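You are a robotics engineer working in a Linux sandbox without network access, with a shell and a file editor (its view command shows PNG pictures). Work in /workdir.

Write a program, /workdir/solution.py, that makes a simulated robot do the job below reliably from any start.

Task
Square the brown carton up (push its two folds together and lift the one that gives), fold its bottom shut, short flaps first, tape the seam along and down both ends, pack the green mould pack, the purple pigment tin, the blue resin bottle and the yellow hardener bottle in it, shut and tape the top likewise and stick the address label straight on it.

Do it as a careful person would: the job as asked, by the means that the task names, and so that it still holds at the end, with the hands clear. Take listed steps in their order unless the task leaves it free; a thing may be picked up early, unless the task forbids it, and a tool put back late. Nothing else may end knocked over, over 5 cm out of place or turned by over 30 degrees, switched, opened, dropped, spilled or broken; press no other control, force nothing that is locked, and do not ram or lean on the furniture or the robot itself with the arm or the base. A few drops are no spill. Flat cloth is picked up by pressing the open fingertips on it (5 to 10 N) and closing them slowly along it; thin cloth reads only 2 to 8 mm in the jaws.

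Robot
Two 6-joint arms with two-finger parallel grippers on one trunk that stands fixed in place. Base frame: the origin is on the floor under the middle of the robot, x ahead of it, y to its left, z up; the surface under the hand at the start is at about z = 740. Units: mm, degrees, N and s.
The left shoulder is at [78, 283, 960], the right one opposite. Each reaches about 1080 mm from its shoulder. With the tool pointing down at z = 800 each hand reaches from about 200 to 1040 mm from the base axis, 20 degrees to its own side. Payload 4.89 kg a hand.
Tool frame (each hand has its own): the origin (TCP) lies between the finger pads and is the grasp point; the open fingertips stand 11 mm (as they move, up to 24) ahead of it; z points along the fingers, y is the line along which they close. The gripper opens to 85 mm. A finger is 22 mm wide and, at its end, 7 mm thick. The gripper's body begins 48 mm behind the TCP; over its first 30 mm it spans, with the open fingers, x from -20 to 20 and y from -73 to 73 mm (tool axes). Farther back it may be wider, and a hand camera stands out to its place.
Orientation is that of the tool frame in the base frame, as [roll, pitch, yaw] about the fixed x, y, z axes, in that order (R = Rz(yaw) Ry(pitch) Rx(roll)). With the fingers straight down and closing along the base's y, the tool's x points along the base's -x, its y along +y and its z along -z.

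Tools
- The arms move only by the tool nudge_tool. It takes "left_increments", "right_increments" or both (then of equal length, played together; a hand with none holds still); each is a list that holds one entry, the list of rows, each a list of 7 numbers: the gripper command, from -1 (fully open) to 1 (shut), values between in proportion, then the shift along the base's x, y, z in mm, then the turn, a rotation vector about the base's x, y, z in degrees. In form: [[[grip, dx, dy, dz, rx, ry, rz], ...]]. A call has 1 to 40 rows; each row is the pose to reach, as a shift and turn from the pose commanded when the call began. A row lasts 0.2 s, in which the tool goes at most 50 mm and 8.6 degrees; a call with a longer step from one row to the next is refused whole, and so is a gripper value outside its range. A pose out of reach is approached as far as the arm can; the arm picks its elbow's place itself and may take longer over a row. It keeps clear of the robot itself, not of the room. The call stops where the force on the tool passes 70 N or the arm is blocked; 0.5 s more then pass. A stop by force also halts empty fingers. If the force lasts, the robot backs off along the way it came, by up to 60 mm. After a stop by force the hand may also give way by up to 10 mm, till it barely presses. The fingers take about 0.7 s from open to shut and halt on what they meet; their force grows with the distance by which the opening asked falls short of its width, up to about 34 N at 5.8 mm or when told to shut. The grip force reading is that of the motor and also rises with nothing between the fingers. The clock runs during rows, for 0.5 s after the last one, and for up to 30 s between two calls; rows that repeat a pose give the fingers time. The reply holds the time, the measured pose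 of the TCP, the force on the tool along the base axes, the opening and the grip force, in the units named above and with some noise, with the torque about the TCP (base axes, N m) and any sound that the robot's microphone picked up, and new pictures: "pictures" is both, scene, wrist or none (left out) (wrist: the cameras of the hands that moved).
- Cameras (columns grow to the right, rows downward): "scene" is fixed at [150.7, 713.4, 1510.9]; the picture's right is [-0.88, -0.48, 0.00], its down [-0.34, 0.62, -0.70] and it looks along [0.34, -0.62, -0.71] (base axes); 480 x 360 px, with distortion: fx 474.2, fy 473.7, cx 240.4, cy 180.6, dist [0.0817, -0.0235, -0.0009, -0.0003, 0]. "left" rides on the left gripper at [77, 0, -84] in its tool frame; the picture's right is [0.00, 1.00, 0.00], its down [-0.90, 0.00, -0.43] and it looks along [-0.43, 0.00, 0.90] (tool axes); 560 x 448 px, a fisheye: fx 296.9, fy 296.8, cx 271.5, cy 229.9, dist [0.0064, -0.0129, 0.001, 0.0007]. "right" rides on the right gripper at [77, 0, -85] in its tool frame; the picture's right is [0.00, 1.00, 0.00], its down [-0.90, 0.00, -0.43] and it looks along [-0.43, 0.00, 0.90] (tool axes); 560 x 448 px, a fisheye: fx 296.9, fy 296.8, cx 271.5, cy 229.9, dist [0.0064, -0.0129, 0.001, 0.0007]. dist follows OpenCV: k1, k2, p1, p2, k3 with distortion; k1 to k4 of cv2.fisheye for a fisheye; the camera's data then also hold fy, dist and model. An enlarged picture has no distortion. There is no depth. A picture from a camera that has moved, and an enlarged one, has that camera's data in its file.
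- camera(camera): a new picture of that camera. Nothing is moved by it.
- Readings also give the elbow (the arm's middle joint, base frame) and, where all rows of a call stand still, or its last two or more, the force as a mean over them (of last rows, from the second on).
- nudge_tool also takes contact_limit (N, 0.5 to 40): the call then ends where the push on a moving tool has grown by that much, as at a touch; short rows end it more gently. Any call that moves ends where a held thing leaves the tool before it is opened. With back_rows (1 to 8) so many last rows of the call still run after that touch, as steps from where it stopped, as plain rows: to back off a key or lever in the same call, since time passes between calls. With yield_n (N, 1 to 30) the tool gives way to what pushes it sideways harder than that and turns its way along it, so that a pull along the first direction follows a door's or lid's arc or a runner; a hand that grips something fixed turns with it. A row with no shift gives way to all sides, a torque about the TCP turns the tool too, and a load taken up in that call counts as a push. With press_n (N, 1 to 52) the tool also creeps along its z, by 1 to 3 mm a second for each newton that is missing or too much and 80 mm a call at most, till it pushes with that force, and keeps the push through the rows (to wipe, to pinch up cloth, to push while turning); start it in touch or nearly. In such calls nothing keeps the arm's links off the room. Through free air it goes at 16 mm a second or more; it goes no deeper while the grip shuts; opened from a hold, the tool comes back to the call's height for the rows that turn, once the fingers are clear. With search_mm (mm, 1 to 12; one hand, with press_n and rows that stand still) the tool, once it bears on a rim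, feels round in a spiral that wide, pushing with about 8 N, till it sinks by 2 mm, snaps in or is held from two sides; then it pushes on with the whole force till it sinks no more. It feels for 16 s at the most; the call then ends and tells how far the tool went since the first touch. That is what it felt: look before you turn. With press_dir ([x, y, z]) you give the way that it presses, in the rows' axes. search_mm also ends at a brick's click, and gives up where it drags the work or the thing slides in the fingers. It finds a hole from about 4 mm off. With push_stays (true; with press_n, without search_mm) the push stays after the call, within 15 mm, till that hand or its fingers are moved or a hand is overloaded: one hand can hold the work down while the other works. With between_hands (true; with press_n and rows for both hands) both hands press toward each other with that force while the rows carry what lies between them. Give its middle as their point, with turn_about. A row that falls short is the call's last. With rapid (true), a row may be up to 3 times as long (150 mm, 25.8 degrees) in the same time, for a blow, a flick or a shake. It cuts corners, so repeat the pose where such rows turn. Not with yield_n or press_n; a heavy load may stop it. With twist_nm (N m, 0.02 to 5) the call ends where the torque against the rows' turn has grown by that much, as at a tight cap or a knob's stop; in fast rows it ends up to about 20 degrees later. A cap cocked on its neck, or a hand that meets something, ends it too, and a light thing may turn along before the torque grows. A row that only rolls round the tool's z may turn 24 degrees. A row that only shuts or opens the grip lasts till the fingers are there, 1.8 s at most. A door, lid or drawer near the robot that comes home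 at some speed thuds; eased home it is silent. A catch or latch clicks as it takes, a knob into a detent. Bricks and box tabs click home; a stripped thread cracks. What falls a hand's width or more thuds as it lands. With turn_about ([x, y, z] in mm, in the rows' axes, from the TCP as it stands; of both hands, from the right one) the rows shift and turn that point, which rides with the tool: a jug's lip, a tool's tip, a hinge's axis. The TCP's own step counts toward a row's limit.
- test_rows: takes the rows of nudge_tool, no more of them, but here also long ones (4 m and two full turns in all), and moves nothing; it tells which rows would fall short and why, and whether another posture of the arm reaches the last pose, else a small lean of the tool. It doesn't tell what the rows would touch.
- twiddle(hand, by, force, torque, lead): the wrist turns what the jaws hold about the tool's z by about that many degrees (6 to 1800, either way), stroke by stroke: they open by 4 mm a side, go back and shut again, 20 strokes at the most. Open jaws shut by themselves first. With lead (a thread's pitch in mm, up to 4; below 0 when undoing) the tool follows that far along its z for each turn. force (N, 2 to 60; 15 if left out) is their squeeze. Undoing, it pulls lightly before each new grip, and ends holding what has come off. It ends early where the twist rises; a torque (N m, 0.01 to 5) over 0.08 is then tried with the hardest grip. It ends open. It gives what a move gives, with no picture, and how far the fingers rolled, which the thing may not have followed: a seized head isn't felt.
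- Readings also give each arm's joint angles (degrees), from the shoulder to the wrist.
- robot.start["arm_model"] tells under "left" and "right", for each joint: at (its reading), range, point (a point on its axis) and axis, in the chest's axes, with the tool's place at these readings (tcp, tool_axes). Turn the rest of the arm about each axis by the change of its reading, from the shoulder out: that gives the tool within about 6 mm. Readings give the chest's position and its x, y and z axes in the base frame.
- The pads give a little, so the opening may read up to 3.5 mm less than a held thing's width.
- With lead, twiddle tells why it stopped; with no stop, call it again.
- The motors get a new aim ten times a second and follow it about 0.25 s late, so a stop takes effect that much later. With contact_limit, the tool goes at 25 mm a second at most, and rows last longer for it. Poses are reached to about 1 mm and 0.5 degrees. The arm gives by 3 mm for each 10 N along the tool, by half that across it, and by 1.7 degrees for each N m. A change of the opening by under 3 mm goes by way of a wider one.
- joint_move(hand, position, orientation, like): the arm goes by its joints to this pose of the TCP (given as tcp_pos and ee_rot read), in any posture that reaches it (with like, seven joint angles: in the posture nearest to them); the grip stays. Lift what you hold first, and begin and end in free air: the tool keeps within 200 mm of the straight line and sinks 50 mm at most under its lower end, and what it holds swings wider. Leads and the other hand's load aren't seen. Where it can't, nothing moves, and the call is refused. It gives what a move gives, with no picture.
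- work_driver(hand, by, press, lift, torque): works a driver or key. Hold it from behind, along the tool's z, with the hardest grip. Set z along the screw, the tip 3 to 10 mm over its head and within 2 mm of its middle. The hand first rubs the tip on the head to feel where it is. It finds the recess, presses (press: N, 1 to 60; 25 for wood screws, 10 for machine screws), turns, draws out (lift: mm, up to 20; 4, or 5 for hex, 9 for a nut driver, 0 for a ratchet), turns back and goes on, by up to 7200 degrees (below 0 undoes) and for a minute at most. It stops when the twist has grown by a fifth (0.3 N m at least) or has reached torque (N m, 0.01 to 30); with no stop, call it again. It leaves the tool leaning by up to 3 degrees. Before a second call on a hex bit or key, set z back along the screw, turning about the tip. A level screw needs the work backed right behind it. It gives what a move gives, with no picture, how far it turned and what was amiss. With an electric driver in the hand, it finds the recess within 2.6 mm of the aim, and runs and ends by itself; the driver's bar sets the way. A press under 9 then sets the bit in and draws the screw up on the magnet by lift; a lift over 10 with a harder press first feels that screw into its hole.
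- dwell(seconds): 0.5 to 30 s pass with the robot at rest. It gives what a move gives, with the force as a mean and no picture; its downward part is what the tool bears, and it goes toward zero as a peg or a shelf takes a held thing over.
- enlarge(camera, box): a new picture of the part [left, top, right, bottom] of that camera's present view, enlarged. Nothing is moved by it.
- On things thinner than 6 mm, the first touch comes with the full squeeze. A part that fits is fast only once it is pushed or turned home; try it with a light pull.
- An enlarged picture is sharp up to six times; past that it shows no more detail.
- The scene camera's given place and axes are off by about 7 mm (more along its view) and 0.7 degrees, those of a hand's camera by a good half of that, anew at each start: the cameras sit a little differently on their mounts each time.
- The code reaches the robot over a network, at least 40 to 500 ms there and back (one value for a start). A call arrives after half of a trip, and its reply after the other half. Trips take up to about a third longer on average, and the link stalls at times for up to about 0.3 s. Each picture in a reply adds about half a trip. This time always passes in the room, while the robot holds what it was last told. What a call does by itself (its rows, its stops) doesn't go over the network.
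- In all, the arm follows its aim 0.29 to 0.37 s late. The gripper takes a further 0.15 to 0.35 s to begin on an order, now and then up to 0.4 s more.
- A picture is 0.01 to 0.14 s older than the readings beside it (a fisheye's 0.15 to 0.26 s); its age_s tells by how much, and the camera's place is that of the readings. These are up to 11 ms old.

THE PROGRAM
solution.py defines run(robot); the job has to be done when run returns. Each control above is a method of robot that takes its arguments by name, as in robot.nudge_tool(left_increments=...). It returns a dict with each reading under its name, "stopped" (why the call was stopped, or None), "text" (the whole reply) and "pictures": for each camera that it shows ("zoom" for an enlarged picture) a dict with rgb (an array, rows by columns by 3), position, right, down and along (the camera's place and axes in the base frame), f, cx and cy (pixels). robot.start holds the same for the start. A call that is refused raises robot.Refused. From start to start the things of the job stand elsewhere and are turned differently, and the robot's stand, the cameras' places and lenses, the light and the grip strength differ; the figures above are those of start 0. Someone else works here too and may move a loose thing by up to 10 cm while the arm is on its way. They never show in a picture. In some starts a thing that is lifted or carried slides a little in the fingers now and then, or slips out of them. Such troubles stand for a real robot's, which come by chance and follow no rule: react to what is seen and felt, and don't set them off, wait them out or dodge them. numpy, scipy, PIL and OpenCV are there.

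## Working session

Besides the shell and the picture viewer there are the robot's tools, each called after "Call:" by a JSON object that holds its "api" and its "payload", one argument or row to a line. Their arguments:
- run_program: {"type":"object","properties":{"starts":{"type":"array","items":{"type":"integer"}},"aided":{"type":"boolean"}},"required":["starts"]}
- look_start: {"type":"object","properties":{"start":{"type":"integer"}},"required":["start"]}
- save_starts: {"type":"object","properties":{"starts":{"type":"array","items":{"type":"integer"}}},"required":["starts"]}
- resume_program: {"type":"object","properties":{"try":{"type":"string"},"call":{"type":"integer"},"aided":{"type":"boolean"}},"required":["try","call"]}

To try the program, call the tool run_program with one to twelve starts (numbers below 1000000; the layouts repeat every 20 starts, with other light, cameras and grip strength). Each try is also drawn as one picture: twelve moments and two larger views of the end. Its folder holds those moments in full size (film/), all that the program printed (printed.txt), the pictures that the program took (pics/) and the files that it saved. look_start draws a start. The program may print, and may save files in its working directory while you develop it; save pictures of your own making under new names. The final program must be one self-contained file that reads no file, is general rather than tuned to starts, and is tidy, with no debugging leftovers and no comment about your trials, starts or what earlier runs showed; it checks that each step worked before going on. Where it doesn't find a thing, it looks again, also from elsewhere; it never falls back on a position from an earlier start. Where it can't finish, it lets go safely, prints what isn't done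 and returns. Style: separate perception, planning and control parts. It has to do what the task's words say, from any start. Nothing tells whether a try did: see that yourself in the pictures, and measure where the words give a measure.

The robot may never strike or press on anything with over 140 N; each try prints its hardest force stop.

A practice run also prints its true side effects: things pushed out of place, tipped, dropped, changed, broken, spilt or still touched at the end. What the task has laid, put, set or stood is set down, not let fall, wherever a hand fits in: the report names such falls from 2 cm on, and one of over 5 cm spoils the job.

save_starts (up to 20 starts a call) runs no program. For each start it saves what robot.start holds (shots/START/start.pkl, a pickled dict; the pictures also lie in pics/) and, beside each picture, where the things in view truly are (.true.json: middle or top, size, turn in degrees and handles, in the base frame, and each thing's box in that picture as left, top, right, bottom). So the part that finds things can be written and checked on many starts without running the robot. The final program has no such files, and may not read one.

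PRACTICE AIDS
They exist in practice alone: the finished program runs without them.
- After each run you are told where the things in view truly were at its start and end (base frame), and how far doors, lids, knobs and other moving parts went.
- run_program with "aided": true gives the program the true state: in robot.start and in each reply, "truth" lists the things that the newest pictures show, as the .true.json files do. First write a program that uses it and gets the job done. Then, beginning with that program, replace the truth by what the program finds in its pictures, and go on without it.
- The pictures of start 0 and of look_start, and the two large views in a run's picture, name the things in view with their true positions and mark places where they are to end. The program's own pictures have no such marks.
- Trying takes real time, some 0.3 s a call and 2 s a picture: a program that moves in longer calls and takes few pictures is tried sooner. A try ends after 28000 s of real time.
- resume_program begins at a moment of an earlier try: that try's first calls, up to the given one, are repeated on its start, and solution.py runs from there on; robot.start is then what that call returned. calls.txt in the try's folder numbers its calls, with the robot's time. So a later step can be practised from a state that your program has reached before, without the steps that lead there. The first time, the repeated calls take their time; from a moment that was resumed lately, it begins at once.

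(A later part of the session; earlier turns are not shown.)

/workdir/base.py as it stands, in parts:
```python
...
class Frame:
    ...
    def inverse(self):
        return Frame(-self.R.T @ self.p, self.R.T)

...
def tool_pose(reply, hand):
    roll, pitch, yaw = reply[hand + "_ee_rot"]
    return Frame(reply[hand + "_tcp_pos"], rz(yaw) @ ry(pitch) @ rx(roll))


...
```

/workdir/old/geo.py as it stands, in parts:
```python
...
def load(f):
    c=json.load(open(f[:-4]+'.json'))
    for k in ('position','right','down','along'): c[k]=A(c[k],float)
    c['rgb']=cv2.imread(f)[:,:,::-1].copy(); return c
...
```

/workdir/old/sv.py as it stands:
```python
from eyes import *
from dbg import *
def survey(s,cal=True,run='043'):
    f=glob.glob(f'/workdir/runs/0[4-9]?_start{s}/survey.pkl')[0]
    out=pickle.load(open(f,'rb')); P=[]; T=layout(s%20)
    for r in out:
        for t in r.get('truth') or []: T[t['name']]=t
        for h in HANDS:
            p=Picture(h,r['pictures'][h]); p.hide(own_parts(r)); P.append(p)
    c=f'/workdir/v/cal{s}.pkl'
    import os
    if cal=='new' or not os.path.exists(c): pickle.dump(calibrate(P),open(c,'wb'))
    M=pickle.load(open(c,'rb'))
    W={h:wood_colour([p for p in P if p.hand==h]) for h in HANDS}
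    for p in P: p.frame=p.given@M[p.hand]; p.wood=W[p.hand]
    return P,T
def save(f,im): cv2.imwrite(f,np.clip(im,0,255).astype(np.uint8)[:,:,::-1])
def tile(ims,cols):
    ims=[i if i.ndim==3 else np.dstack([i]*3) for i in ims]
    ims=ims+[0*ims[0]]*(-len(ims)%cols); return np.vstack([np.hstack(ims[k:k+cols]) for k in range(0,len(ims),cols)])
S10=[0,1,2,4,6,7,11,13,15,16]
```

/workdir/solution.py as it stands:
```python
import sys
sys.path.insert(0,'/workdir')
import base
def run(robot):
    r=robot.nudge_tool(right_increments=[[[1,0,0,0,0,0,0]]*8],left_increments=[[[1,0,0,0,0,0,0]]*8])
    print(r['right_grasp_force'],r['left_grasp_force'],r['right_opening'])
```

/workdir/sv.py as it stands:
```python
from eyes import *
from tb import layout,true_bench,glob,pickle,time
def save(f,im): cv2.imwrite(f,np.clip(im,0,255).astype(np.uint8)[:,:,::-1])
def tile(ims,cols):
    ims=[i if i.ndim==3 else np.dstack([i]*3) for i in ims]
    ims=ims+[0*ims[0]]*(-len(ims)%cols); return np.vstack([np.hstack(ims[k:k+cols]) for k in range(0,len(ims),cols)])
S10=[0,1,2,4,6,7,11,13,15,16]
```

```bash
cd /workdir && cp good_055.py solution.py && cat eyes.py | sed -n 1,420p
```

```text
from base import *

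# ================================================================ perception: pictures


COLOURS = {  # log red/green and log blue/green against the table's wood, their spread, log brightness from and to
    "green": (-0.51, -0.02, 0.11, -0.9, 1), "purple": (0.15, 0.82, 0.17, -1.2, 1), "blue": (-0.56, 0.62, 0.17, -1, 1),
    "yellow": (0.03, -0.85, 0.25, -0.9, 1), "red": (0.68, 0.16, 0.2, -0.8, 1), "orange": (0.19, -0.38, 0.13, -1, 1),
    "white": (-0.16, 0.22, 0.08, 0.25, 2), "dark": (-0.2, 0.27, 0.1, -2, -0.1), "mat": (0.06, 0.38, 0.08, -0.6, 1),
    "cap": (-0.16, 0.22, 0.14, -0.5, 2), "wood": (0.0, -0.01, 0.07, -0.9, 1), "card": (0.02, -0.06, 0.04, -0.9, 1)}


def remembered(method):
    """Keeps an object's latest few results of a method."""
    @functools.wraps(method)
    def recall(self, key):
        store = vars(self).setdefault("results", {})
        result = store[method, key] = store.pop((method, key)) if (method, key) in store else method(self, key)
        if len(store) > 4:
            del store[next(iter(store))]
        return result
    return recall


class Image:
    """Colours and edges of an image whose `project` maps points to pixels."""

    def logs(self):
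        return np.log((self.rgb + 4.0) / (self.wood + 4)).astype(np.float32)

    @remembered
    def colour(self, name):
        """How well each pixel shows a colour, from 0 to 1."""
        red, blue, spread, darkest, brightest = COLOURS[name]
        logs = cv2.GaussianBlur(self.logs, (0, 0), 0.7)
        off = ((logs[..., 0] - logs[..., 1] - red) ** 2 + (logs[..., 2] - logs[..., 1] - blue) ** 2) / spread ** 2
        bright = logs.max(-1)
        return (self.open / (1 + off ** 2) * np.clip(np.minimum(bright - darkest, brightest - bright) * 6, 0, 1)).astype(np.float32)

    @remembered
    def tint(self, name):
        """As `colour`, but the strong colours also count in deep shade."""
        hue, logs = vec(*COLOURS[name][:2]), cv2.GaussianBlur(self.logs, (0, 0), 0.7)
        if norm(hue) < 0.4:
            return self.colour(name)
        along, across = np.moveaxis((logs[..., ::2] - logs[..., 1:2]) @ np.array([hue, hue[::-1] * (1, -1)]).T / dot(hue, hue), -1, 0)
        return (np.clip((along - 0.42) / 0.3, 0, 1) * np.clip(3 - 6 * np.abs(across) / np.maximum(along, 0.7), 0, 1)).astype(np.float32)

    @remembered
    def edges(self, blur):
        """Edge strength from 0 to 1, as a vector at twice the edge's angle."""
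        logs = cv2.GaussianBlur(self.logs, (0, 0), 0.9)
        across, down = (cv2.Sobel(logs, cv2.CV_32F, *order, scale=1 / 8) for order in ((1, 0), (0, 1)))
        field = np.dstack([dot(across, across) - dot(down, down), 2 * dot(across, down)])
        size = norm(field)[..., None] + 1e-9
        field = field / size * (np.sqrt(size) / (np.sqrt(size) + 0.04)) * self.open[..., None]
        return cv2.GaussianBlur(field.astype(np.float32), (0, 0), blur) * np.float32(np.sqrt(max(1, blur / 1.5)))


class Mosaic(Image):
    """The bench from straight above at one height: the median of all pictures."""

    def __init__(self, pictures, z, step=2.0):
        self.grid, self.step, self.wood = plane_grid(*BENCH, step, z), step, vec(120, 100, 75)
        layers = np.full((len(pictures), *self.grid.shape), np.inf, np.float32)
        for layer, picture in zip(layers, pictures):
            pixels = picture.project(self.grid)
            shown, logs = sample(picture.open, pixels) > 0.99, sample(picture.logs, pixels)
            layer[shown] = (logs - logs[..., 1:2] * (1, 0, 1))[shown]
        count = np.isfinite(layers[..., :1]).sum(0)
        layers.sort(0)
        middle = np.nan_to_num(np.take_along_axis(layers, count[None] // 2 % len(layers), 0)[0], posinf=0)
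        self.open, self.logs = (count[..., 0] > 0).astype(np.float32), (middle + middle[..., 1:2] * (1, 0, 1)).astype(np.float32)

    def project(self, points):
        return (points[..., 1::-1] - self.grid[0, 0, 1::-1]) / self.step


class Picture(Image):
    """A picture of a hand's camera, with its geometry."""

    def __init__(self, hand, data, mount, wood):
        self.hand, self.rgb = hand, np.ascontiguousarray(data["rgb"])
        self.given = Frame(data["position"], turn(rotvec(np.column_stack([data["right"], data["down"], data["along"]]))))
        self.frame = self.given @ mount
        self.focal, self.middle = vec(data["f"], data.get("fy", data["f"])), vec(data["cx"], data["cy"])
        self.dist = data["dist"]
        self.open = np.ones(self.rgb.shape[:2], np.float32)
        self.wood = wood

    def stretch(self, angle):
        return 1 + angle ** 2 * np.polyval(self.dist[::-1], angle ** 2)

    def project(self, points):
        local = (points - self.frame.p) @ self.frame.R
        off = np.hypot(local[..., 0], local[..., 1]) + 1e-9
        angle = np.minimum(np.arctan2(off, local[..., 2]), 1.5)
        return self.middle + self.focal * local[..., :2] * (angle * self.stretch(angle) / off)[..., None]

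    def sights(self, pixels):
        """Directions of pixels in the camera's own axes."""
        flat = (pixels - self.middle) / self.focal
        angle = off = norm(flat) + 1e-9
        for _ in range(5):
            angle = off / self.stretch(angle)
        return np.concatenate([flat * (np.sin(angle) / off)[..., None], np.cos(angle)[..., None]], -1)

    def at_height(self, pixels, z):
        rays = self.sights(pixels) @ self.frame.R.T
        return self.frame.p + rays * ((z - self.frame.p[2]) / rays[..., 2:])

    def hide(self, balls):
        """Marks what the robot's own parts cover, and the dark rim of the lens."""
        rows, columns = self.open.shape
        rays = self.sights(np.stack(np.meshgrid(np.arange(2, columns, 4), np.arange(2, rows, 4)), -1))
        local = (balls[:, :3] - self.frame.p) @ self.frame.R
        near = norm(local) > balls[:, 3] + 8
        limit = np.sqrt(1 - ((balls[near, 3] + 3) / norm(local[near])) ** 2)
        covered = (rays @ unit(local[near]).T > limit).any(-1) | (rays[..., 2] < cos(58))
        self.open = cv2.resize((~covered).astype(np.float32), (columns, rows), interpolation=cv2.INTER_NEAREST)


def sample(image, pixels):
    """Values of an image at any array of pixels, zero outside it."""
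    flat = pixels.reshape(-1, 2).astype(np.float32)
    padded = np.resize(flat, (len(flat) // 512 + 1, 512, 2))
    values = cv2.remap(image, padded, None, cv2.INTER_LINEAR)
    return values.reshape(-1, *image.shape[2:])[:len(flat)].reshape(*pixels.shape[:-1], *image.shape[2:])


def plane_grid(x_range, y_range, step, z=TABLE):
    return np.stack(np.broadcast_arrays(np.arange(*x_range, step)[:, None], np.arange(*y_range, step)[None], z), -1).astype(float)


BENCH = (150, 1100), (-620, 620)


def calibrate(pictures):
    """How each camera really sits on its mount, from features seen in several pictures."""
    grid, sift, found = plane_grid(*BENCH, 1.25), cv2.SIFT_create(1200, contrastThreshold=0.02), []
    for picture in pictures:
        pixels = picture.project(grid)
        grey = cv2.cvtColor(picture.rgb, cv2.COLOR_RGB2GRAY)
        view = sample(cv2.convertScaleAbs(grey, alpha=110 / np.median(grey)), pixels)
        mask = cv2.erode((sample(picture.open, pixels) > 0.99).astype(np.uint8), np.ones((15, 15)))
        keys, codes = sift.detectAndCompute(view, mask)
        places = sample(grid.astype(np.float32), np.array([key.pt for key in keys]) - 0.25)
        found.append((picture.sights(picture.project(places)), codes, places))
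    pairs = []
    for i, j in zip(*np.triu_indices(len(pictures), 1)):
        (sights_i, codes_i, places_i), (sights_j, codes_j, places_j) = found[i], found[j]
        matches = [(m.queryIdx, m.trainIdx) for m, n in cv2.BFMatcher().knnMatch(codes_i, codes_j, k=2) if m.distance < 0.7 * n.distance]
        matches = np.array([(a, b) for a, b in matches if norm(places_i[a] - places_j[b]) < 120]).reshape(-1, 2).astype(int)
        if len(matches) > 5 and norm(pictures[i].given.p - pictures[j].given.p) > 60:
            pairs.append((pictures[i], pictures[j], sights_i[matches[:, 0]], sights_j[matches[:, 1]]))

    def mounts(values):
        return {hand: Frame(part[:3], turn(part[3:] / 10)) for hand, part in zip(HANDS, values.reshape(2, 6))}

    def misses(values):
        mount, errors = mounts(values), [values / 10]
        for one, other, sights_a, sights_b in pairs:
            a, b = one.given @ mount[one.hand], other.given @ mount[other.hand]
            rays_a, rays_b, base = sights_a @ a.R.T, sights_b @ b.R.T, unit(b.p - a.p)
            normal_a, normal_b = np.cross(base, rays_a), np.cross(base, rays_b)
            errors.append(300 * dot(normal_a, rays_b) / np.hypot(norm(normal_a), norm(normal_b)))
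        return np.concatenate(errors)

    values = np.zeros(12)
    for scale in (3.0, 1.0, 0.3):
        values = least_squares(misses, values, loss="cauchy", f_scale=scale, max_nfev=20).x
    return mounts(values)


def wood_colour(pictures):
    """The colour of the table's wood in one camera, for its white balance."""
    grid = plane_grid((300, 800), (-200, 350), 6.0)
    logs = np.log(np.vstack([sample(p.rgb, p.project(grid))[sample(p.open, p.project(grid)) > 0.99] for p in pictures]) + 1.0)
    logs = logs[(np.abs(logs[:, 0] - logs[:, 2] - 0.55) < 0.35) & (np.diff(logs) < 0).all(1)]
    return np.exp(np.median(logs - logs[:, 1:2], 0) + np.median(logs[:, 1]))


# ================================================================ perception: matching


def match_colours(pictures, marks, window, yaws, step, base=TABLE):
    """Scores a thing's marks (colour, height, points, weight) all over a window. Returns scores, places and yaws."""
    margin = int(max(norm(points).max() for _, _, points, _ in marks) / step) + 1
    ranges = [(low - margin * step, high + margin * step) for low, high in window]
    layers = {}
    for height in {height for _, height, _, _ in marks}:
        grid = plane_grid(*ranges, step, base + height)
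        pixels = [picture.project(grid) for picture in pictures]
        seen = sum(sample(picture.open, at) for picture, at in zip(pictures, pixels))
        for colour in {colour for colour, at, _, _ in marks if at == height}:
            layers[colour, height] = sum(sample(p.colour(colour), at) for p, at in zip(pictures, pixels)) / (seen + 0.03 * len(pictures))
    places = grid[margin:-margin, margin:-margin, :2]
    scores = np.zeros((len(yaws), *places.shape[:2]), np.float32)
    for score, yaw in zip(scores, yaws):
        for colour, height, points, weight in marks:
            for i, j in np.rint(points @ rz(yaw)[:2].T / step).astype(int) + margin:
                score += weight / len(points) * layers[colour, height][i:i + len(score), j:j + score.shape[1]]
    return scores.max(0), places, np.asarray(yaws)[scores.argmax(0)]


def spot(pictures, marks, window, yaws, step=4.0, base=TABLE, allowed=None):
    """The best match of a thing's marks, and its score."""
    scores, places, turns = match_colours(pictures, marks, window, yaws, step, base)
    if allowed is not None:
        scores = np.where(allowed(places), scores, -1)
    best = np.unravel_index(scores.argmax(), scores.shape)
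    fine = turns[best] + np.arange(-4, 4.1, 1) * (len(yaws) > 1)
    scores, places, turns = match_colours(pictures, marks, around(places[best], 2 * step), np.unique(fine), 1.0, base)
    scores = cv2.GaussianBlur(scores, (0, 0), 1.0)
    best = np.unravel_index(scores.argmax(), scores.shape)
    return on_table(*places[best], turns[best], base), float(scores[best])


def around(place, reach):
    return [(middle - reach, middle + reach) for middle in place[:2]]


def line(start, end, gap=8.0):
    """Points along an edge, each with the edge's direction."""
    start, end = vec(*start), vec(*end)
    count = max(2, int(norm(end - start) / gap))
    return np.array([(start + (end - start) * (k + 0.5) / count, unit(end - start)) for k in range(count)])


def outline(corners, gap=8.0):
    return np.vstack([line(a, b, gap) for a, b in zip(corners, np.roll(corners, -1, 0))])


def circle(radius, z, x=0, y=0, count=20):
    angles = np.arange(count) * 360 / count
    return np.stack([vec(x, y, z) + radius * level(angles), level(angles + 90)], 1)


def rectangle(x_range, y_range, z, gap=8.0):
    return outline([(x_range[i], y_range[j], z) for i, j in ((0, 0), (0, 1), (1, 1), (1, 0))], gap)


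def edge_strength(image, points, directions, blur):
    """How strongly an image shows an edge at each point, along its direction."""
    pixels = image.project(points)
    way = unit(image.project(points + directions) - pixels)
    field = sample(image.edges(blur), pixels)
    return field[..., 0] * (way[..., 1] ** 2 - way[..., 0] ** 2) - field[..., 1] * 2 * way[..., 0] * way[..., 1]


def match_edges(views, pose, moves, blur):
    """Mean edge strength for shifts and turns (x, y, yaw) of a pose in its own plane. A view is an image and its edges."""
    total, count = 0, 0
    c, s = cos(moves[:, 2:]), sin(moves[:, 2:])
    for image, edges in views:
        x, y, z = np.moveaxis(edges, -1, 0).reshape(3, 1, -1)
        turned = np.stack([c * x - s * y, s * x + c * y, z + 0 * c], -1).reshape(len(moves), len(edges), 2, 3)
        points = pose @ (turned[:, :, 0] + (moves * (1, 1, 0))[:, None])
        total, count = total + edge_strength(image, points, turned[:, :, 1] @ pose.R.T, blur).sum(1), count + len(edges)
    return total / max(count, 1)


def lattice(reach, step, turn_reach, turn_step):
    shifts, turns = (np.arange(-int(r / s), int(r / s) + 1) * s for r, s in ((reach, step), (turn_reach, turn_step)))
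    return np.stack(np.meshgrid(shifts, shifts, turns), -1).reshape(-1, 3)


def align(views, pose, reach, turn_reach=0.0):
    """Shifts and turns a pose until its edges lie on those in the pictures. Returns it with its score."""
    radius = max(norm(edges[:, 0, :2]).max(initial=10) for _, edges in views)
    step = np.clip(reach / 6, 1, 6)
    while True:
        turn_step = np.degrees(step / radius) * 1.3
        moves = lattice(reach, step, turn_reach, turn_step)
        scores = np.concatenate([match_edges(views, pose, part, max(0.7, round(step * 0.6, 1))) for part in np.array_split(moves, len(moves) // 400 + 1)])
        pose = pose @ on_table(*moves[scores.argmax()], 0)
        if step < 0.4:
            return pose, float(scores.max())
        reach, step, turn_reach = 1.51 * step, step / 2, 1.51 * turn_step * (turn_reach > 0)


def contour(pixels, count=36):
    """Evenly spaced pixels round the convex hull of some."""
    hull = cv2.convexHull(pixels.astype(np.float32))[:, 0]
    hull = np.vstack([hull, hull[:1]])
    marks = np.concatenate([[0], np.cumsum(norm(np.diff(hull, axis=0)))])
    return np.stack([np.interp(np.linspace(0, marks[-1], count, endpoint=False), marks, axis) for axis in hull.T], -1)


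def match_silhouettes(pictures, parts, pose, shifts, depths):
    """For shifts of a pose, how much more of their colours its convex parts (colour, points, weight) show inside their outlines than outside."""
    scores = np.zeros(len(shifts))
    for colour, points, weight in parts:
        points, total, count = pose @ points, 0, 8.0
        for picture in pictures:
            rim, middle = contour(picture.project(points)), points.mean(0)
            slides = (picture.project(middle + shifts) - picture.project(middle))[:, None, None]
            inner, outer = (rim + sign * vec(*depths)[:, None, None] * (rim - rim.mean(0)) + slides for sign in (-1, 1))
            shown = sample(picture.open, inner) * sample(picture.open, outer)
            contrast = shown * (sample(picture.tint(colour), inner) - sample(picture.tint(colour), outer))
            total, count = total + contrast.mean(1).sum(1), count + shown.mean(1).sum(1)
        scores += weight * total / count
    return scores


def fit_silhouettes(pictures, parts, poses, reach, step, depths):
    """The best of some poses, each shifted by up to `reach`, and its score."""
    shifts = lattice(reach, step, 0, 1)
    scores = np.array([match_silhouettes(pictures, parts, pose, shifts, depths) for pose in poses])
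    pose, shift = np.unravel_index(scores.argmax(), scores.shape)
    return poses[pose] + shifts[shift], float(scores.max())


class Cameras:
    """Turns replies into pictures, with what was learnt about each hand's camera."""

    def __init__(self):
        self.mounts, self.wood = {hand: Frame() for hand in HANDS}, {hand: vec(120, 100, 75) for hand in HANDS}

    def pictures(self, reply, loads):
        parts = np.vstack([Sweep(hand, [tool_pose(reply, hand)], min(reply[hand + "_opening"], 85), loads.get(hand)).balls[0] for hand in HANDS])
        pictures = [Picture(hand, reply["pictures"][hand], self.mounts[hand], self.wood[hand]) for hand in HANDS if hand in reply["pictures"]]
        for picture in pictures:
            picture.hide(parts)
        return pictures

    def learn(self, replies):
        """Calibrates from replies that show the bench, and returns their pictures."""
        pictures = [picture for reply in replies for picture in self.pictures(reply, {})]
        self.mounts = calibrate(pictures)
        self.wood = {hand: wood_colour([picture for picture in pictures if picture.hand == hand]) for hand in HANDS}
        return [picture for reply in replies for picture in self.pictures(reply, {})]


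# ================================================================ perception: the things on the bench


def item_marks(item):
    body, half = item.height - 1.6 * item.cap, item.width / 2
    if item.cap:
        return [(item.colour, body - 8, ring(half - 5), 0.4), (item.colour, 15, ring(half / 2), 0.3), (item.colour, body / 2, ring(half + 7), -0.3),
                ("white", item.height, ring(item.cap - 4), 0.4), ("white", item.height, ring(item.cap + 5), -0.3)]
    inner, outer = (rectangle((-r, r), (-r, r), 0, 12)[:, 0] if item.square else ring(r) for r in (half - 4, half + 5))
    return [(item.colour, body - 2, inner, 0.6), (item.colour, body / 2, ring(half / 2), 0.4), (item.colour, body - 2, outer, -0.5)]


def item_parts(item):
    half = item.width / 2
    if item.square:
        return [(item.colour, item.block(Frame()).corners(), 1.0)]
    body = [(half, 0), (half, item.height - 28), (item.cap, item.height - 19)] if item.cap else [(half, 0), (half, item.height)]
    parts = [(item.colour, body, 0.7), ("cap", [(item.cap, item.height - 15), (item.cap, item.height)], 0.3)] if item.cap else [(item.colour, body, 1.0)]
    return [(colour, np.vstack([ring(radius, count=20) + z * Z for radius, z in profile]), weight) for colour, profile, weight in parts]


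def fit_item(pictures, item, feet):
    """The pose near one of some rough ones in which an item's outline fits best, and its score."""
    parts = item_parts(item)
    foot, score = fit_silhouettes(pictures, parts, feet, 21, 3, (0.15, 0.4))
    for step in (1.5, 0.5):
        middle, turns = item.middle(foot), np.arange(-3, 4) * 1.7 * step if len(feet) > 1 else [0]
        feet = [Frame(middle, rz(yaw)) @ (foot - middle) for yaw in turns]
        foot, score = fit_silhouettes(pictures, parts, feet, 3 * step, step, (0.05, 0.12, 0.3))
    return foot, score


def fit_standing(pictures, item, place, base):
    half = item.width / 2
    foot, score = fit_item(pictures, item, [on_table(*place[:2], yaw, base) for yaw in range(0, 90 if item.square else 1, 10)])
    edges = rectangle((-half, half), (-half, half), item.height, 6) if item.square else circle(item.cap or half, item.height)
    return align([(picture, edges) for picture in pictures], foot, 2, 2 * item.square)[0], score


def fit_lying(pictures, item, place, base):
    return fit_item(pictures, item, [item.lying(*place[:2], yaw, base) for yaw in range(0, 360 if item.cap else 180, 12)])


def find_item(pictures, item, window, base=TABLE, allowed=None):
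    """The foot of an item that stands upright, or None."""
    rough, score = spot(pictures, item_marks(item), window, np.arange(0, 90, 7.5) if item.square else [0.0], base=base, allowed=allowed)
    return fit_standing(pictures, item, rough.p, base)[0] if score > 0.38 else None


ITEM_SEEN = 0.2  # the least score of an item's outline


def refind_item(pictures, item, foot):
    """An item that rests about as it is known to, or None."""
    fit, base = (fit_standing, foot.p[2]) if stands(foot) else (fit_lying, foot.p[2] - item.width / 2)
    found, score = fit(pictures, item, item.middle(foot), base)
    return found if score > ITEM_SEEN else None


def find_fallen(pictures, item, window, floors):
    """An item that stands or lies anywhere in a window, or None. `floors` gives the heights on which it may rest at a point."""
    marks, places = [(item.colour, 28, np.vstack([ring(7), ring(15)]), 1.0), (item.colour, 28, ring(62, count=20), -1.0)], []
    for _ in range(2):
        places.append(spot(pictures, marks, window, [0.0], 5.0, allowed=lambda grid: np.all([norm(grid - other[:2]) > 45 for other in places], 0))[0].p)
    fits = [(foot, score + 0.03 * stands(foot) - 0.001 * (base - floors(place)[0]))
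            for place in places for base in floors(place) for foot, score in (fit(pictures, item, place, base) for fit in (fit_standing, fit_lying))]
    foot, score = max(fits, key=lambda fit: fit[1])
    return foot if score > ITEM_SEEN + 0.05 else None


GUN_MARKS = [("red", 53, ring(26, *ROLL[:2]), 0.3), ("orange", 53, ring(46, *ROLL[:2]), 0.3), ("red", 53, ring(46, *ROLL[:2]), -0.3),
             ("red", 40, patch(range(-145, -35, 12), (-24, -12)), 0.4), ("red", 40, patch(range(-145, -35, 12), (-37, 1)), -0.3)]
GUN_EDGES = np.vstack([circle(38, 53, *ROLL[:2], 28), circle(54.5, 53, *ROLL[:2], 28),
                       line((-145, -29, 40), (-35, -29, 40), 5), line((-145, -7, 40), (-35, -7, 40), 5)])


def find_gun(pictures, window, yaws=np.arange(0, 360, 6)):
    gun, score = spot(pictures, GUN_MARKS, window, yaws, 5.0)
    return align([(picture, GUN_EDGES) for picture in pictures], gun, 4, 3)[0] + GUN_HEIGHT * Z if score > 0.42 else None


LABEL_MARKS = [("white", LABEL_HEIGHT, np.vstack([patch(range(-45, 50, 10), (-23, 23)), patch((-46, 46), (-12, 0, 12))]), 0.7),
               ("white", LABEL_HEIGHT, np.vstack([patch(range(-45, 50, 10), (-33, 33)), patch((-57, 58), (-12, 0, 12))]), -0.7),
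               ("dark", 10, patch(range(25, 140, 20), (-25, 0, 25)), 0.3)]
LABEL_EDGES = rectangle((-50, 50), (-27, 27), LABEL_HEIGHT - 0.5, 6)
```

```bash
cd /workdir && sed -n 420,633p eyes.py
```

```text
LABEL_EDGES = rectangle((-50, 50), (-27, 27), LABEL_HEIGHT - 0.5, 6)


def find_label(pictures, window, yaws=np.arange(0, 360, 6)):
    label, score = spot(pictures, LABEL_MARKS, window, yaws)
    return align([(picture, LABEL_EDGES) for picture in pictures], label, 4, 4)[0] if score > 0.5 else None


LEAFLET_MARKS = [("white", 8, patch((12,), range(-200, 201, 20)), 0.6), ("white", 8, patch((-8,), range(-200, 201, 20)), -0.6),
                 ("white", 8, patch((10, 20), (-202, 202)), 0.2), ("white", 8, patch((5, 12), (-222, 222)), -0.2),
                 ("white", 140, patch((102,), range(-200, 201, 20)), 0.2)]


def find_leaflets(pictures):
    """The leaflets that lean on the wall."""
    found = []
    for _ in range(2):
        def apart(places):
            return np.all([norm(places - other.p[:2]) > 400 for other in found], 0)

        leaflet, score = spot(pictures, LEAFLET_MARKS, BENCH, np.arange(-60, 61, 3), 6.0, allowed=apart)
        found += [leaflet] * (score > 0.65)
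    return found


FLAT_EDGES = np.vstack([line((s * x0, y0, z), (s * x1, y1, z), gap) for s in (1, -1) for x0, y0, x1, y1, z, gap in (
    (112, 155, 112, 30, 9, 10), (116, 25, 116, -158, 10, 10), (47, 155, 47, 30, 9, 14), (51, 25, 51, -158, 10, 14),
    (53, 30, 110, 30, 11, 4), (53, 26, 110, 26, 11, 4), (0, 157, 110, 156, 7, 10), (0, -163, 50, -163, 7, 10), (53, -159, 114, -159, 7, 10))])
FLAT_MARKS = [("card", 9, patch((-100, -75, -25, 25, 75, 100), (-145, -100, -50, 0, 55, 100, 145)), 1.0),
              ("card", 9, np.vstack([patch((-128, 128), range(-150, 151, 30)), patch(range(-100, 101, 25), (-175, 170))]), -0.7)]


def find_flat(pictures, window):
    rough, score = spot(pictures, FLAT_MARKS, window, np.arange(0, 180, 5), 6.0)
    views = [(picture, FLAT_EDGES) for picture in pictures]
    return max((align(views, rough.turned(half), 15, 6) for half in (0, 180)), key=lambda found: found[1])[0] if score > 0.55 else None


class Clutter:
    """The other things on the craft mat, as one low obstacle."""

    top = TABLE + 66

    def __init__(self, pictures, known):
        self.view = Mosaic(pictures, TABLE + 2)
        mat = ndimage.binary_opening(self.view.colour("mat") > 0.4, iterations=4)
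        parts, count = ndimage.label(mat)
        mat &= (np.bincount(parts.ravel()) > 1200)[parts]
        self.mat = self.view.grid[mat]
        inside = np.zeros(mat.shape, np.uint8)
        if mat.any():
            cv2.fillConvexPoly(inside, cv2.convexHull(np.argwhere(mat)[:, ::-1].astype(np.int32)), 1)
        taken = inside.astype(bool) & (self.view.colour("mat") < 0.3) & (self.view.colour("wood") * ~ndimage.binary_erosion(inside, iterations=8) < 0.5)
        for block in known:
            taken &= block.distance(self.view.grid * (1, 1, 0) + block.frame.p[2] * Z) > 6
        taken = ndimage.binary_opening(taken, iterations=5)
        self.free = (ndimage.distance_transform_edt(~taken) * self.view.step - 2 if taken.any() else np.full(mat.shape, 500)).astype(np.float32)

    def distance(self, points):
        pixels = np.clip(self.view.project(points), 0, np.array(self.free.shape[::-1]) - 1)
        aside, above = sample(self.free, pixels), points[..., 2] - self.top
        return np.hypot(np.maximum(aside, 0), np.maximum(above, 0)) + np.minimum(np.maximum(aside, above), 0)


def find_bench(pictures):
    """Everything on the bench, and the names of what was not found."""
    flat, gun, label, leaflets = find_flat(pictures, BENCH), find_gun(pictures, BENCH), find_label(pictures, BENCH), find_leaflets(pictures)

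    def before_leaflets(places):
        return np.all([(places - leaflet.p[:2]) @ leaflet.R[:2, 0] < 10 + 500 * (np.abs((places - leaflet.p[:2]) @ leaflet.R[:2, 1]) > 215)
                       for leaflet in leaflets], 0)

    goods = {item: find_item(pictures, item, BENCH, allowed=before_leaflets) for item in GOODS}
    named = {"carton": flat, "tape gun": gun, "label": label, **{item.name: foot for item, foot in goods.items()}}
    missing = [name for name, pose in named.items() if pose is None]
    if missing:
        return None, missing
    known = [flat_block(flat), *gun_blocks(gun), *feeder_blocks(label), *(item.block(foot) for item, foot in goods.items())]
    clutter = Clutter(pictures, known)
    footprints = [*(block.corners() for block in known), *(leaflet @ patch((0,), (-210, 210)) for leaflet in leaflets), clutter.mat]
    fixed = [clutter, *feeder_blocks(label), *(block for leaflet in leaflets for block in leaflet_blocks(leaflet))]
    return Bench(fixed, ConvexHull(np.vstack(footprints)[:, :2]).equations, flat, gun, label, goods), []


# ================================================================ perception: the carton and what the hands hold


CARTON_SEEN = 0.12  # the least score of a carton's edges


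def in_sight(picture, points, blocks):
    """Which points a picture shows, with some blocks in the way."""
    shown = sample(picture.open, picture.project(points)) > 0.99
    for block in blocks:
        eye, rays = block.frame.inverse() @ picture.frame.p, (points - picture.frame.p) @ block.frame.R + 1e-9
        cuts = (np.array([-block.half, block.half])[:, None] - eye) / rays
        enter, leave = cuts.min(0).max(-1), cuts.max(0).min(-1)
        shown &= (enter > leave) | ((1 - enter) * norm(rays) < 2.5)
    return shown


def panel_views(pictures, carton, panels, frame=Frame()):
    """The edges of some of the carton's panels that each picture shows, in a frame."""
    edges = []
    for panel in panels:
        x, y, z = panel.half
        for face in (-x, x):
            edges.append(outline(panel.frame @ [(face, -y, -z), (face, y, -z), (face, y, z), (face, -y, z)], 12))
    edges, blocks = np.vstack(edges), carton.panels()
    local = (edges - [frame.p, (0, 0, 0)]) @ frame.R
    return [(picture, local[in_sight(picture, edges[:, 0], blocks)]) for picture in pictures]


def panel_score(pictures, carton, panels, blur):
    return match_edges(panel_views(pictures, carton, panels), Frame(), np.zeros((1, 3)), blur)[0]


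def place_carton(pictures, carton, reach, turn_reach):
    """Shifts and turns the carton on the table to fit the pictures. Returns it with its score."""
    level_frame = Frame(carton.frame.p)
    found, score = align(panel_views(pictures, carton, carton.panels(), level_frame), level_frame, reach, turn_reach)
    return carton.changed(frame=found @ level_frame.inverse() @ carton.frame), score


def best_value(score, middle, reach):
    """The angle near a guess with the highest score(angle, blur)."""
    for step, blur in ((4.0, 1.5), (1.0, 0.7)):
        middle = best_of(middle + np.arange(-reach, reach + 0.1, step), lambda angle: score(angle, blur))[0]
        reach = step
    return middle


def find_skew(pictures, carton, reach):
    """The carton with how far it is from square, and its score."""
    def leaning_by(skew):
        return carton.changed(skew=skew, frame=carton.frame + (carton.wall(under).p - carton.changed(skew=skew).wall(under).p))

    under = min((1, 3), key=lambda k: carton.wall(k).p[2])
    carton = max((place_carton(pictures, leaning_by(skew), 36, 9) for skew in range(-reach, reach + 1, 6)), key=lambda fit: fit[1])[0]
    return max((place_carton(pictures, leaning_by(carton.skew + more), 6, 2) for more in range(-4, 5)), key=lambda fit: fit[1])


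def find_flaps(pictures, carton, walls, reach=32):
    """The carton with the measured angles of some of its upper flaps."""
    for wall in walls:
        def bent(angle):
            return carton.changed(upper=np.where(np.arange(4) == wall, angle, carton.upper))

        carton = bent(best_value(lambda angle, blur: panel_score(pictures, bent(angle), [bent(angle).flap(wall)], blur), carton.upper[wall], reach))
    return carton


def taped_share(pictures, carton, face, start, end):
    """The share of a line on a face of the carton (x outward) along which it is more orange than at both sides."""
    points = line((0, 0, start), (0, 0, end), 4)[:, 0]
    lanes = [face @ (points + y * Y) for y in (-10, 10, -48, 48)]
    tints = np.full((len(pictures), len(points)), np.nan)
    for tint, picture in zip(tints, pictures):
        shown = np.all([in_sight(picture, lane, carton.panels()) for lane in lanes], 0)
        shown &= unit(picture.frame.p - lanes[0]) @ face.R[:, 0] > cos(76)
        warmth = [sample(picture.logs, picture.project(lane)) @ vec(1, 0, -1) for lane in lanes]
        tint[shown] = (np.min(warmth[:2], 0) - np.max(warmth[2:], 0))[shown]
    seen = np.isfinite(tints).any(0)
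    return (np.nanmax(tints[:, seen], 0) > 0.15).mean() if seen.mean() > 0.5 else None


def find_tape(pictures, carton):
    """The taped shares of the seam and of its two ends; None for one that no picture shows."""
    ends = [(carton.wall(k) @ Frame(BOARD * X), TOP - 8, TOP - 42) for k in (0, 2)]
    return [taped_share(pictures, carton, *strip) for strip in [(carton.frame @ Frame((TOP + 1) * Z, ry(-90)), -90, 90), *ends]]


def find_grip(picture, tool):
    """The tool's pose in the gun's frame, from the rim of the roll's hub in the hand's own camera; None if it shows no hub."""
    def grip(values):
        return Frame(USUAL_GRIP.p + values[:3], ry(values[3]) @ USUAL_GRIP.R)

    def misses(values):
        eye = grip(values) @ tool.inverse() @ picture.frame
        rays = sights @ eye.R.T
        points = eye.p + rays * ((HUB_FACE - eye.p[2]) / rays[:, 2:])
        return np.append(norm((points - ROLL)[:, :2]) - HUB_RADIUS, values * (0.02, 1.5, 0.05, 0.02))

    logs = cv2.GaussianBlur(picture.logs, (0, 0), 1.0)
    red = ndimage.binary_opening((logs[..., 0] - logs[..., 1] > 0.3) & (logs[..., 2] > logs[..., 1] - 0.1), iterations=3)
    blobs = cv2.findContours(red.astype(np.uint8), cv2.RETR_EXTERNAL, cv2.CHAIN_APPROX_NONE)[0]
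    blobs = [blob[:, 0] for blob in blobs if cv2.contourArea(blob) > 5000 and blob[:, 0, 1].min() < picture.middle[1] - 100]
    if not blobs:
        return None
    rim = max(blobs, key=len)
    sights = picture.sights(rim[rim[:, 1] > 4].astype(float))
    fit = least_squares(misses, np.zeros(4), loss="soft_l1", f_scale=0.3)
    return grip(fit.x) if np.median(np.abs(fit.fun)) < 0.6 else None


def find_held_label(picture, tool):
    """How the label in the fingers is shifted and turned from its usual seat, from the other hand's picture; None if it shows none."""
    def fit(droop):
        steps = [vec(cos(angle), 0, -sin(angle)) * LABEL_PART for angle in (droop, 1.25 * droop)]
        spine = np.vstack([X * (PINCH - 50), np.cumsum([X * (LABEL_PART - 50), *steps], 0)])
        edges = outline(np.vstack([spine + 27 * Y, spine[::-1] - 27 * Y]), 5)
        return (*align([(picture, edges[edges[:, 0, 0] > spine[0, 0] + 1])], pinched_label(tool), 15, 24), spine)

    label, score, spine = max(map(fit, range(0, 25, 4)), key=lambda found: found[1])
    margins = label @ np.vstack([line(spine[1] + y * Y, spine[3] + y * Y)[:, 0] for y in (-24, 24)])
    white = sample(picture.colour("cap"), picture.project(margins)).mean()
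    return pinched_label(tool).inverse() @ label if score > 0.3 and white > 0.5 else None


def find_stuck_label(pictures, place):
    """The label on the carton near its intended place, or None."""
    marks = [(colour, 0, points, weight) for colour, _, points, weight in LABEL_MARKS[:2]]
    label, score = spot(pictures, marks, around(place.p, 50), place.yaw + np.arange(-40, 41, 5), base=place.p[2])
    return align([(picture, LABEL_EDGES * (1, 1, 0)) for picture in pictures], label, 4, 4)[0] if score > 0.3 else None
```

```bash
cd /workdir && cat > t3.py <<'E'
from sn import *
import os
for d in sorted(glob.glob('runs/05[1-4]_start*')):
    run=d.split('/')[-1]; out=[]
    L=open(d+'/log.txt').read().split('\n')
    ns=[int(l.split()[0]) for l in L if re.match(r'\d+ t\d+ .*gun_grip',l)]
    for n in ns:
        S=pickle.load(open(f'{d}/snaps/{n:03d}.pkl','rb')); r=S['reply']
        t={t['name']:t for t in r['truth']}.get('red tape gun')
        if t:
            tool=tool_pose(r,'right'); c=tool.inverse()@t['centre']
            out.append('%s'%np.round(c[[0,2]]).astype(int))
    if ns: print(run,'F %.0f'%r['right_grasp_force'],*out)
E
python3 t3.py
```

```text
051_start40 F 24 [45 28] [46 29] [47 28] [48 27] [47 27] [49 26]
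051_start44 F 25 [50 26] [50 26] [52 25] [47 28] [48 28] [48 28]
051_start45 F 27 [44 30] [44 30] [44 30] [46 30] [46 30] [47 30]
051_start47 F 20 [41 29] [41 29] [43 29] [47 28] [47 29] [49 28]
051_start48 F 22 [47 27] [47 27] [48 27] [46 27] [47 27] [48 27]
051_start49 F 21 [45 29] [45 30] [46 31] [48 29] [48 28] [50 28]
052_start50 F 39 [47 27] [48 27] [49 26] [48 28] [48 29] [49 28]
052_start51 F 27 [39 31] [40 31] [40 31]
052_start52 F 34 [46 27] [46 27] [47 26] [45 29] [45 29] [45 28]
052_start53 F 27 [41 31] [41 31] [42 30] [42 30] [42 30] [43 29]
052_start54 F 35 [41 30] [41 31] [41 31] [41 30] [40 30] [41 30]
052_start56 F 34 [48 26] [49 27] [49 26] [46 27] [46 27] [48 26]
054_start57 F 28 [48 28] [49 28] [49 27] [50 29] [50 28] [51 27]
054_start58 F 21 [47 27] [48 27] [49 26] [45 31] [45 30] [46 30]
054_start59 F 31 [42 30] [42 30] [42 29] [49 26] [49 25] [50 25]
054_start60 F 38 [46 26] [46 26] [47 27] [45 29] [46 29] [46 28]
054_start71 F 39 [42 30] [41 30] [41 36] [48 30] [46 31] [47 31]
054_start72 F 24 [46 29] [46 28] [47 29] [48 27] [49 27] [50 27]
```

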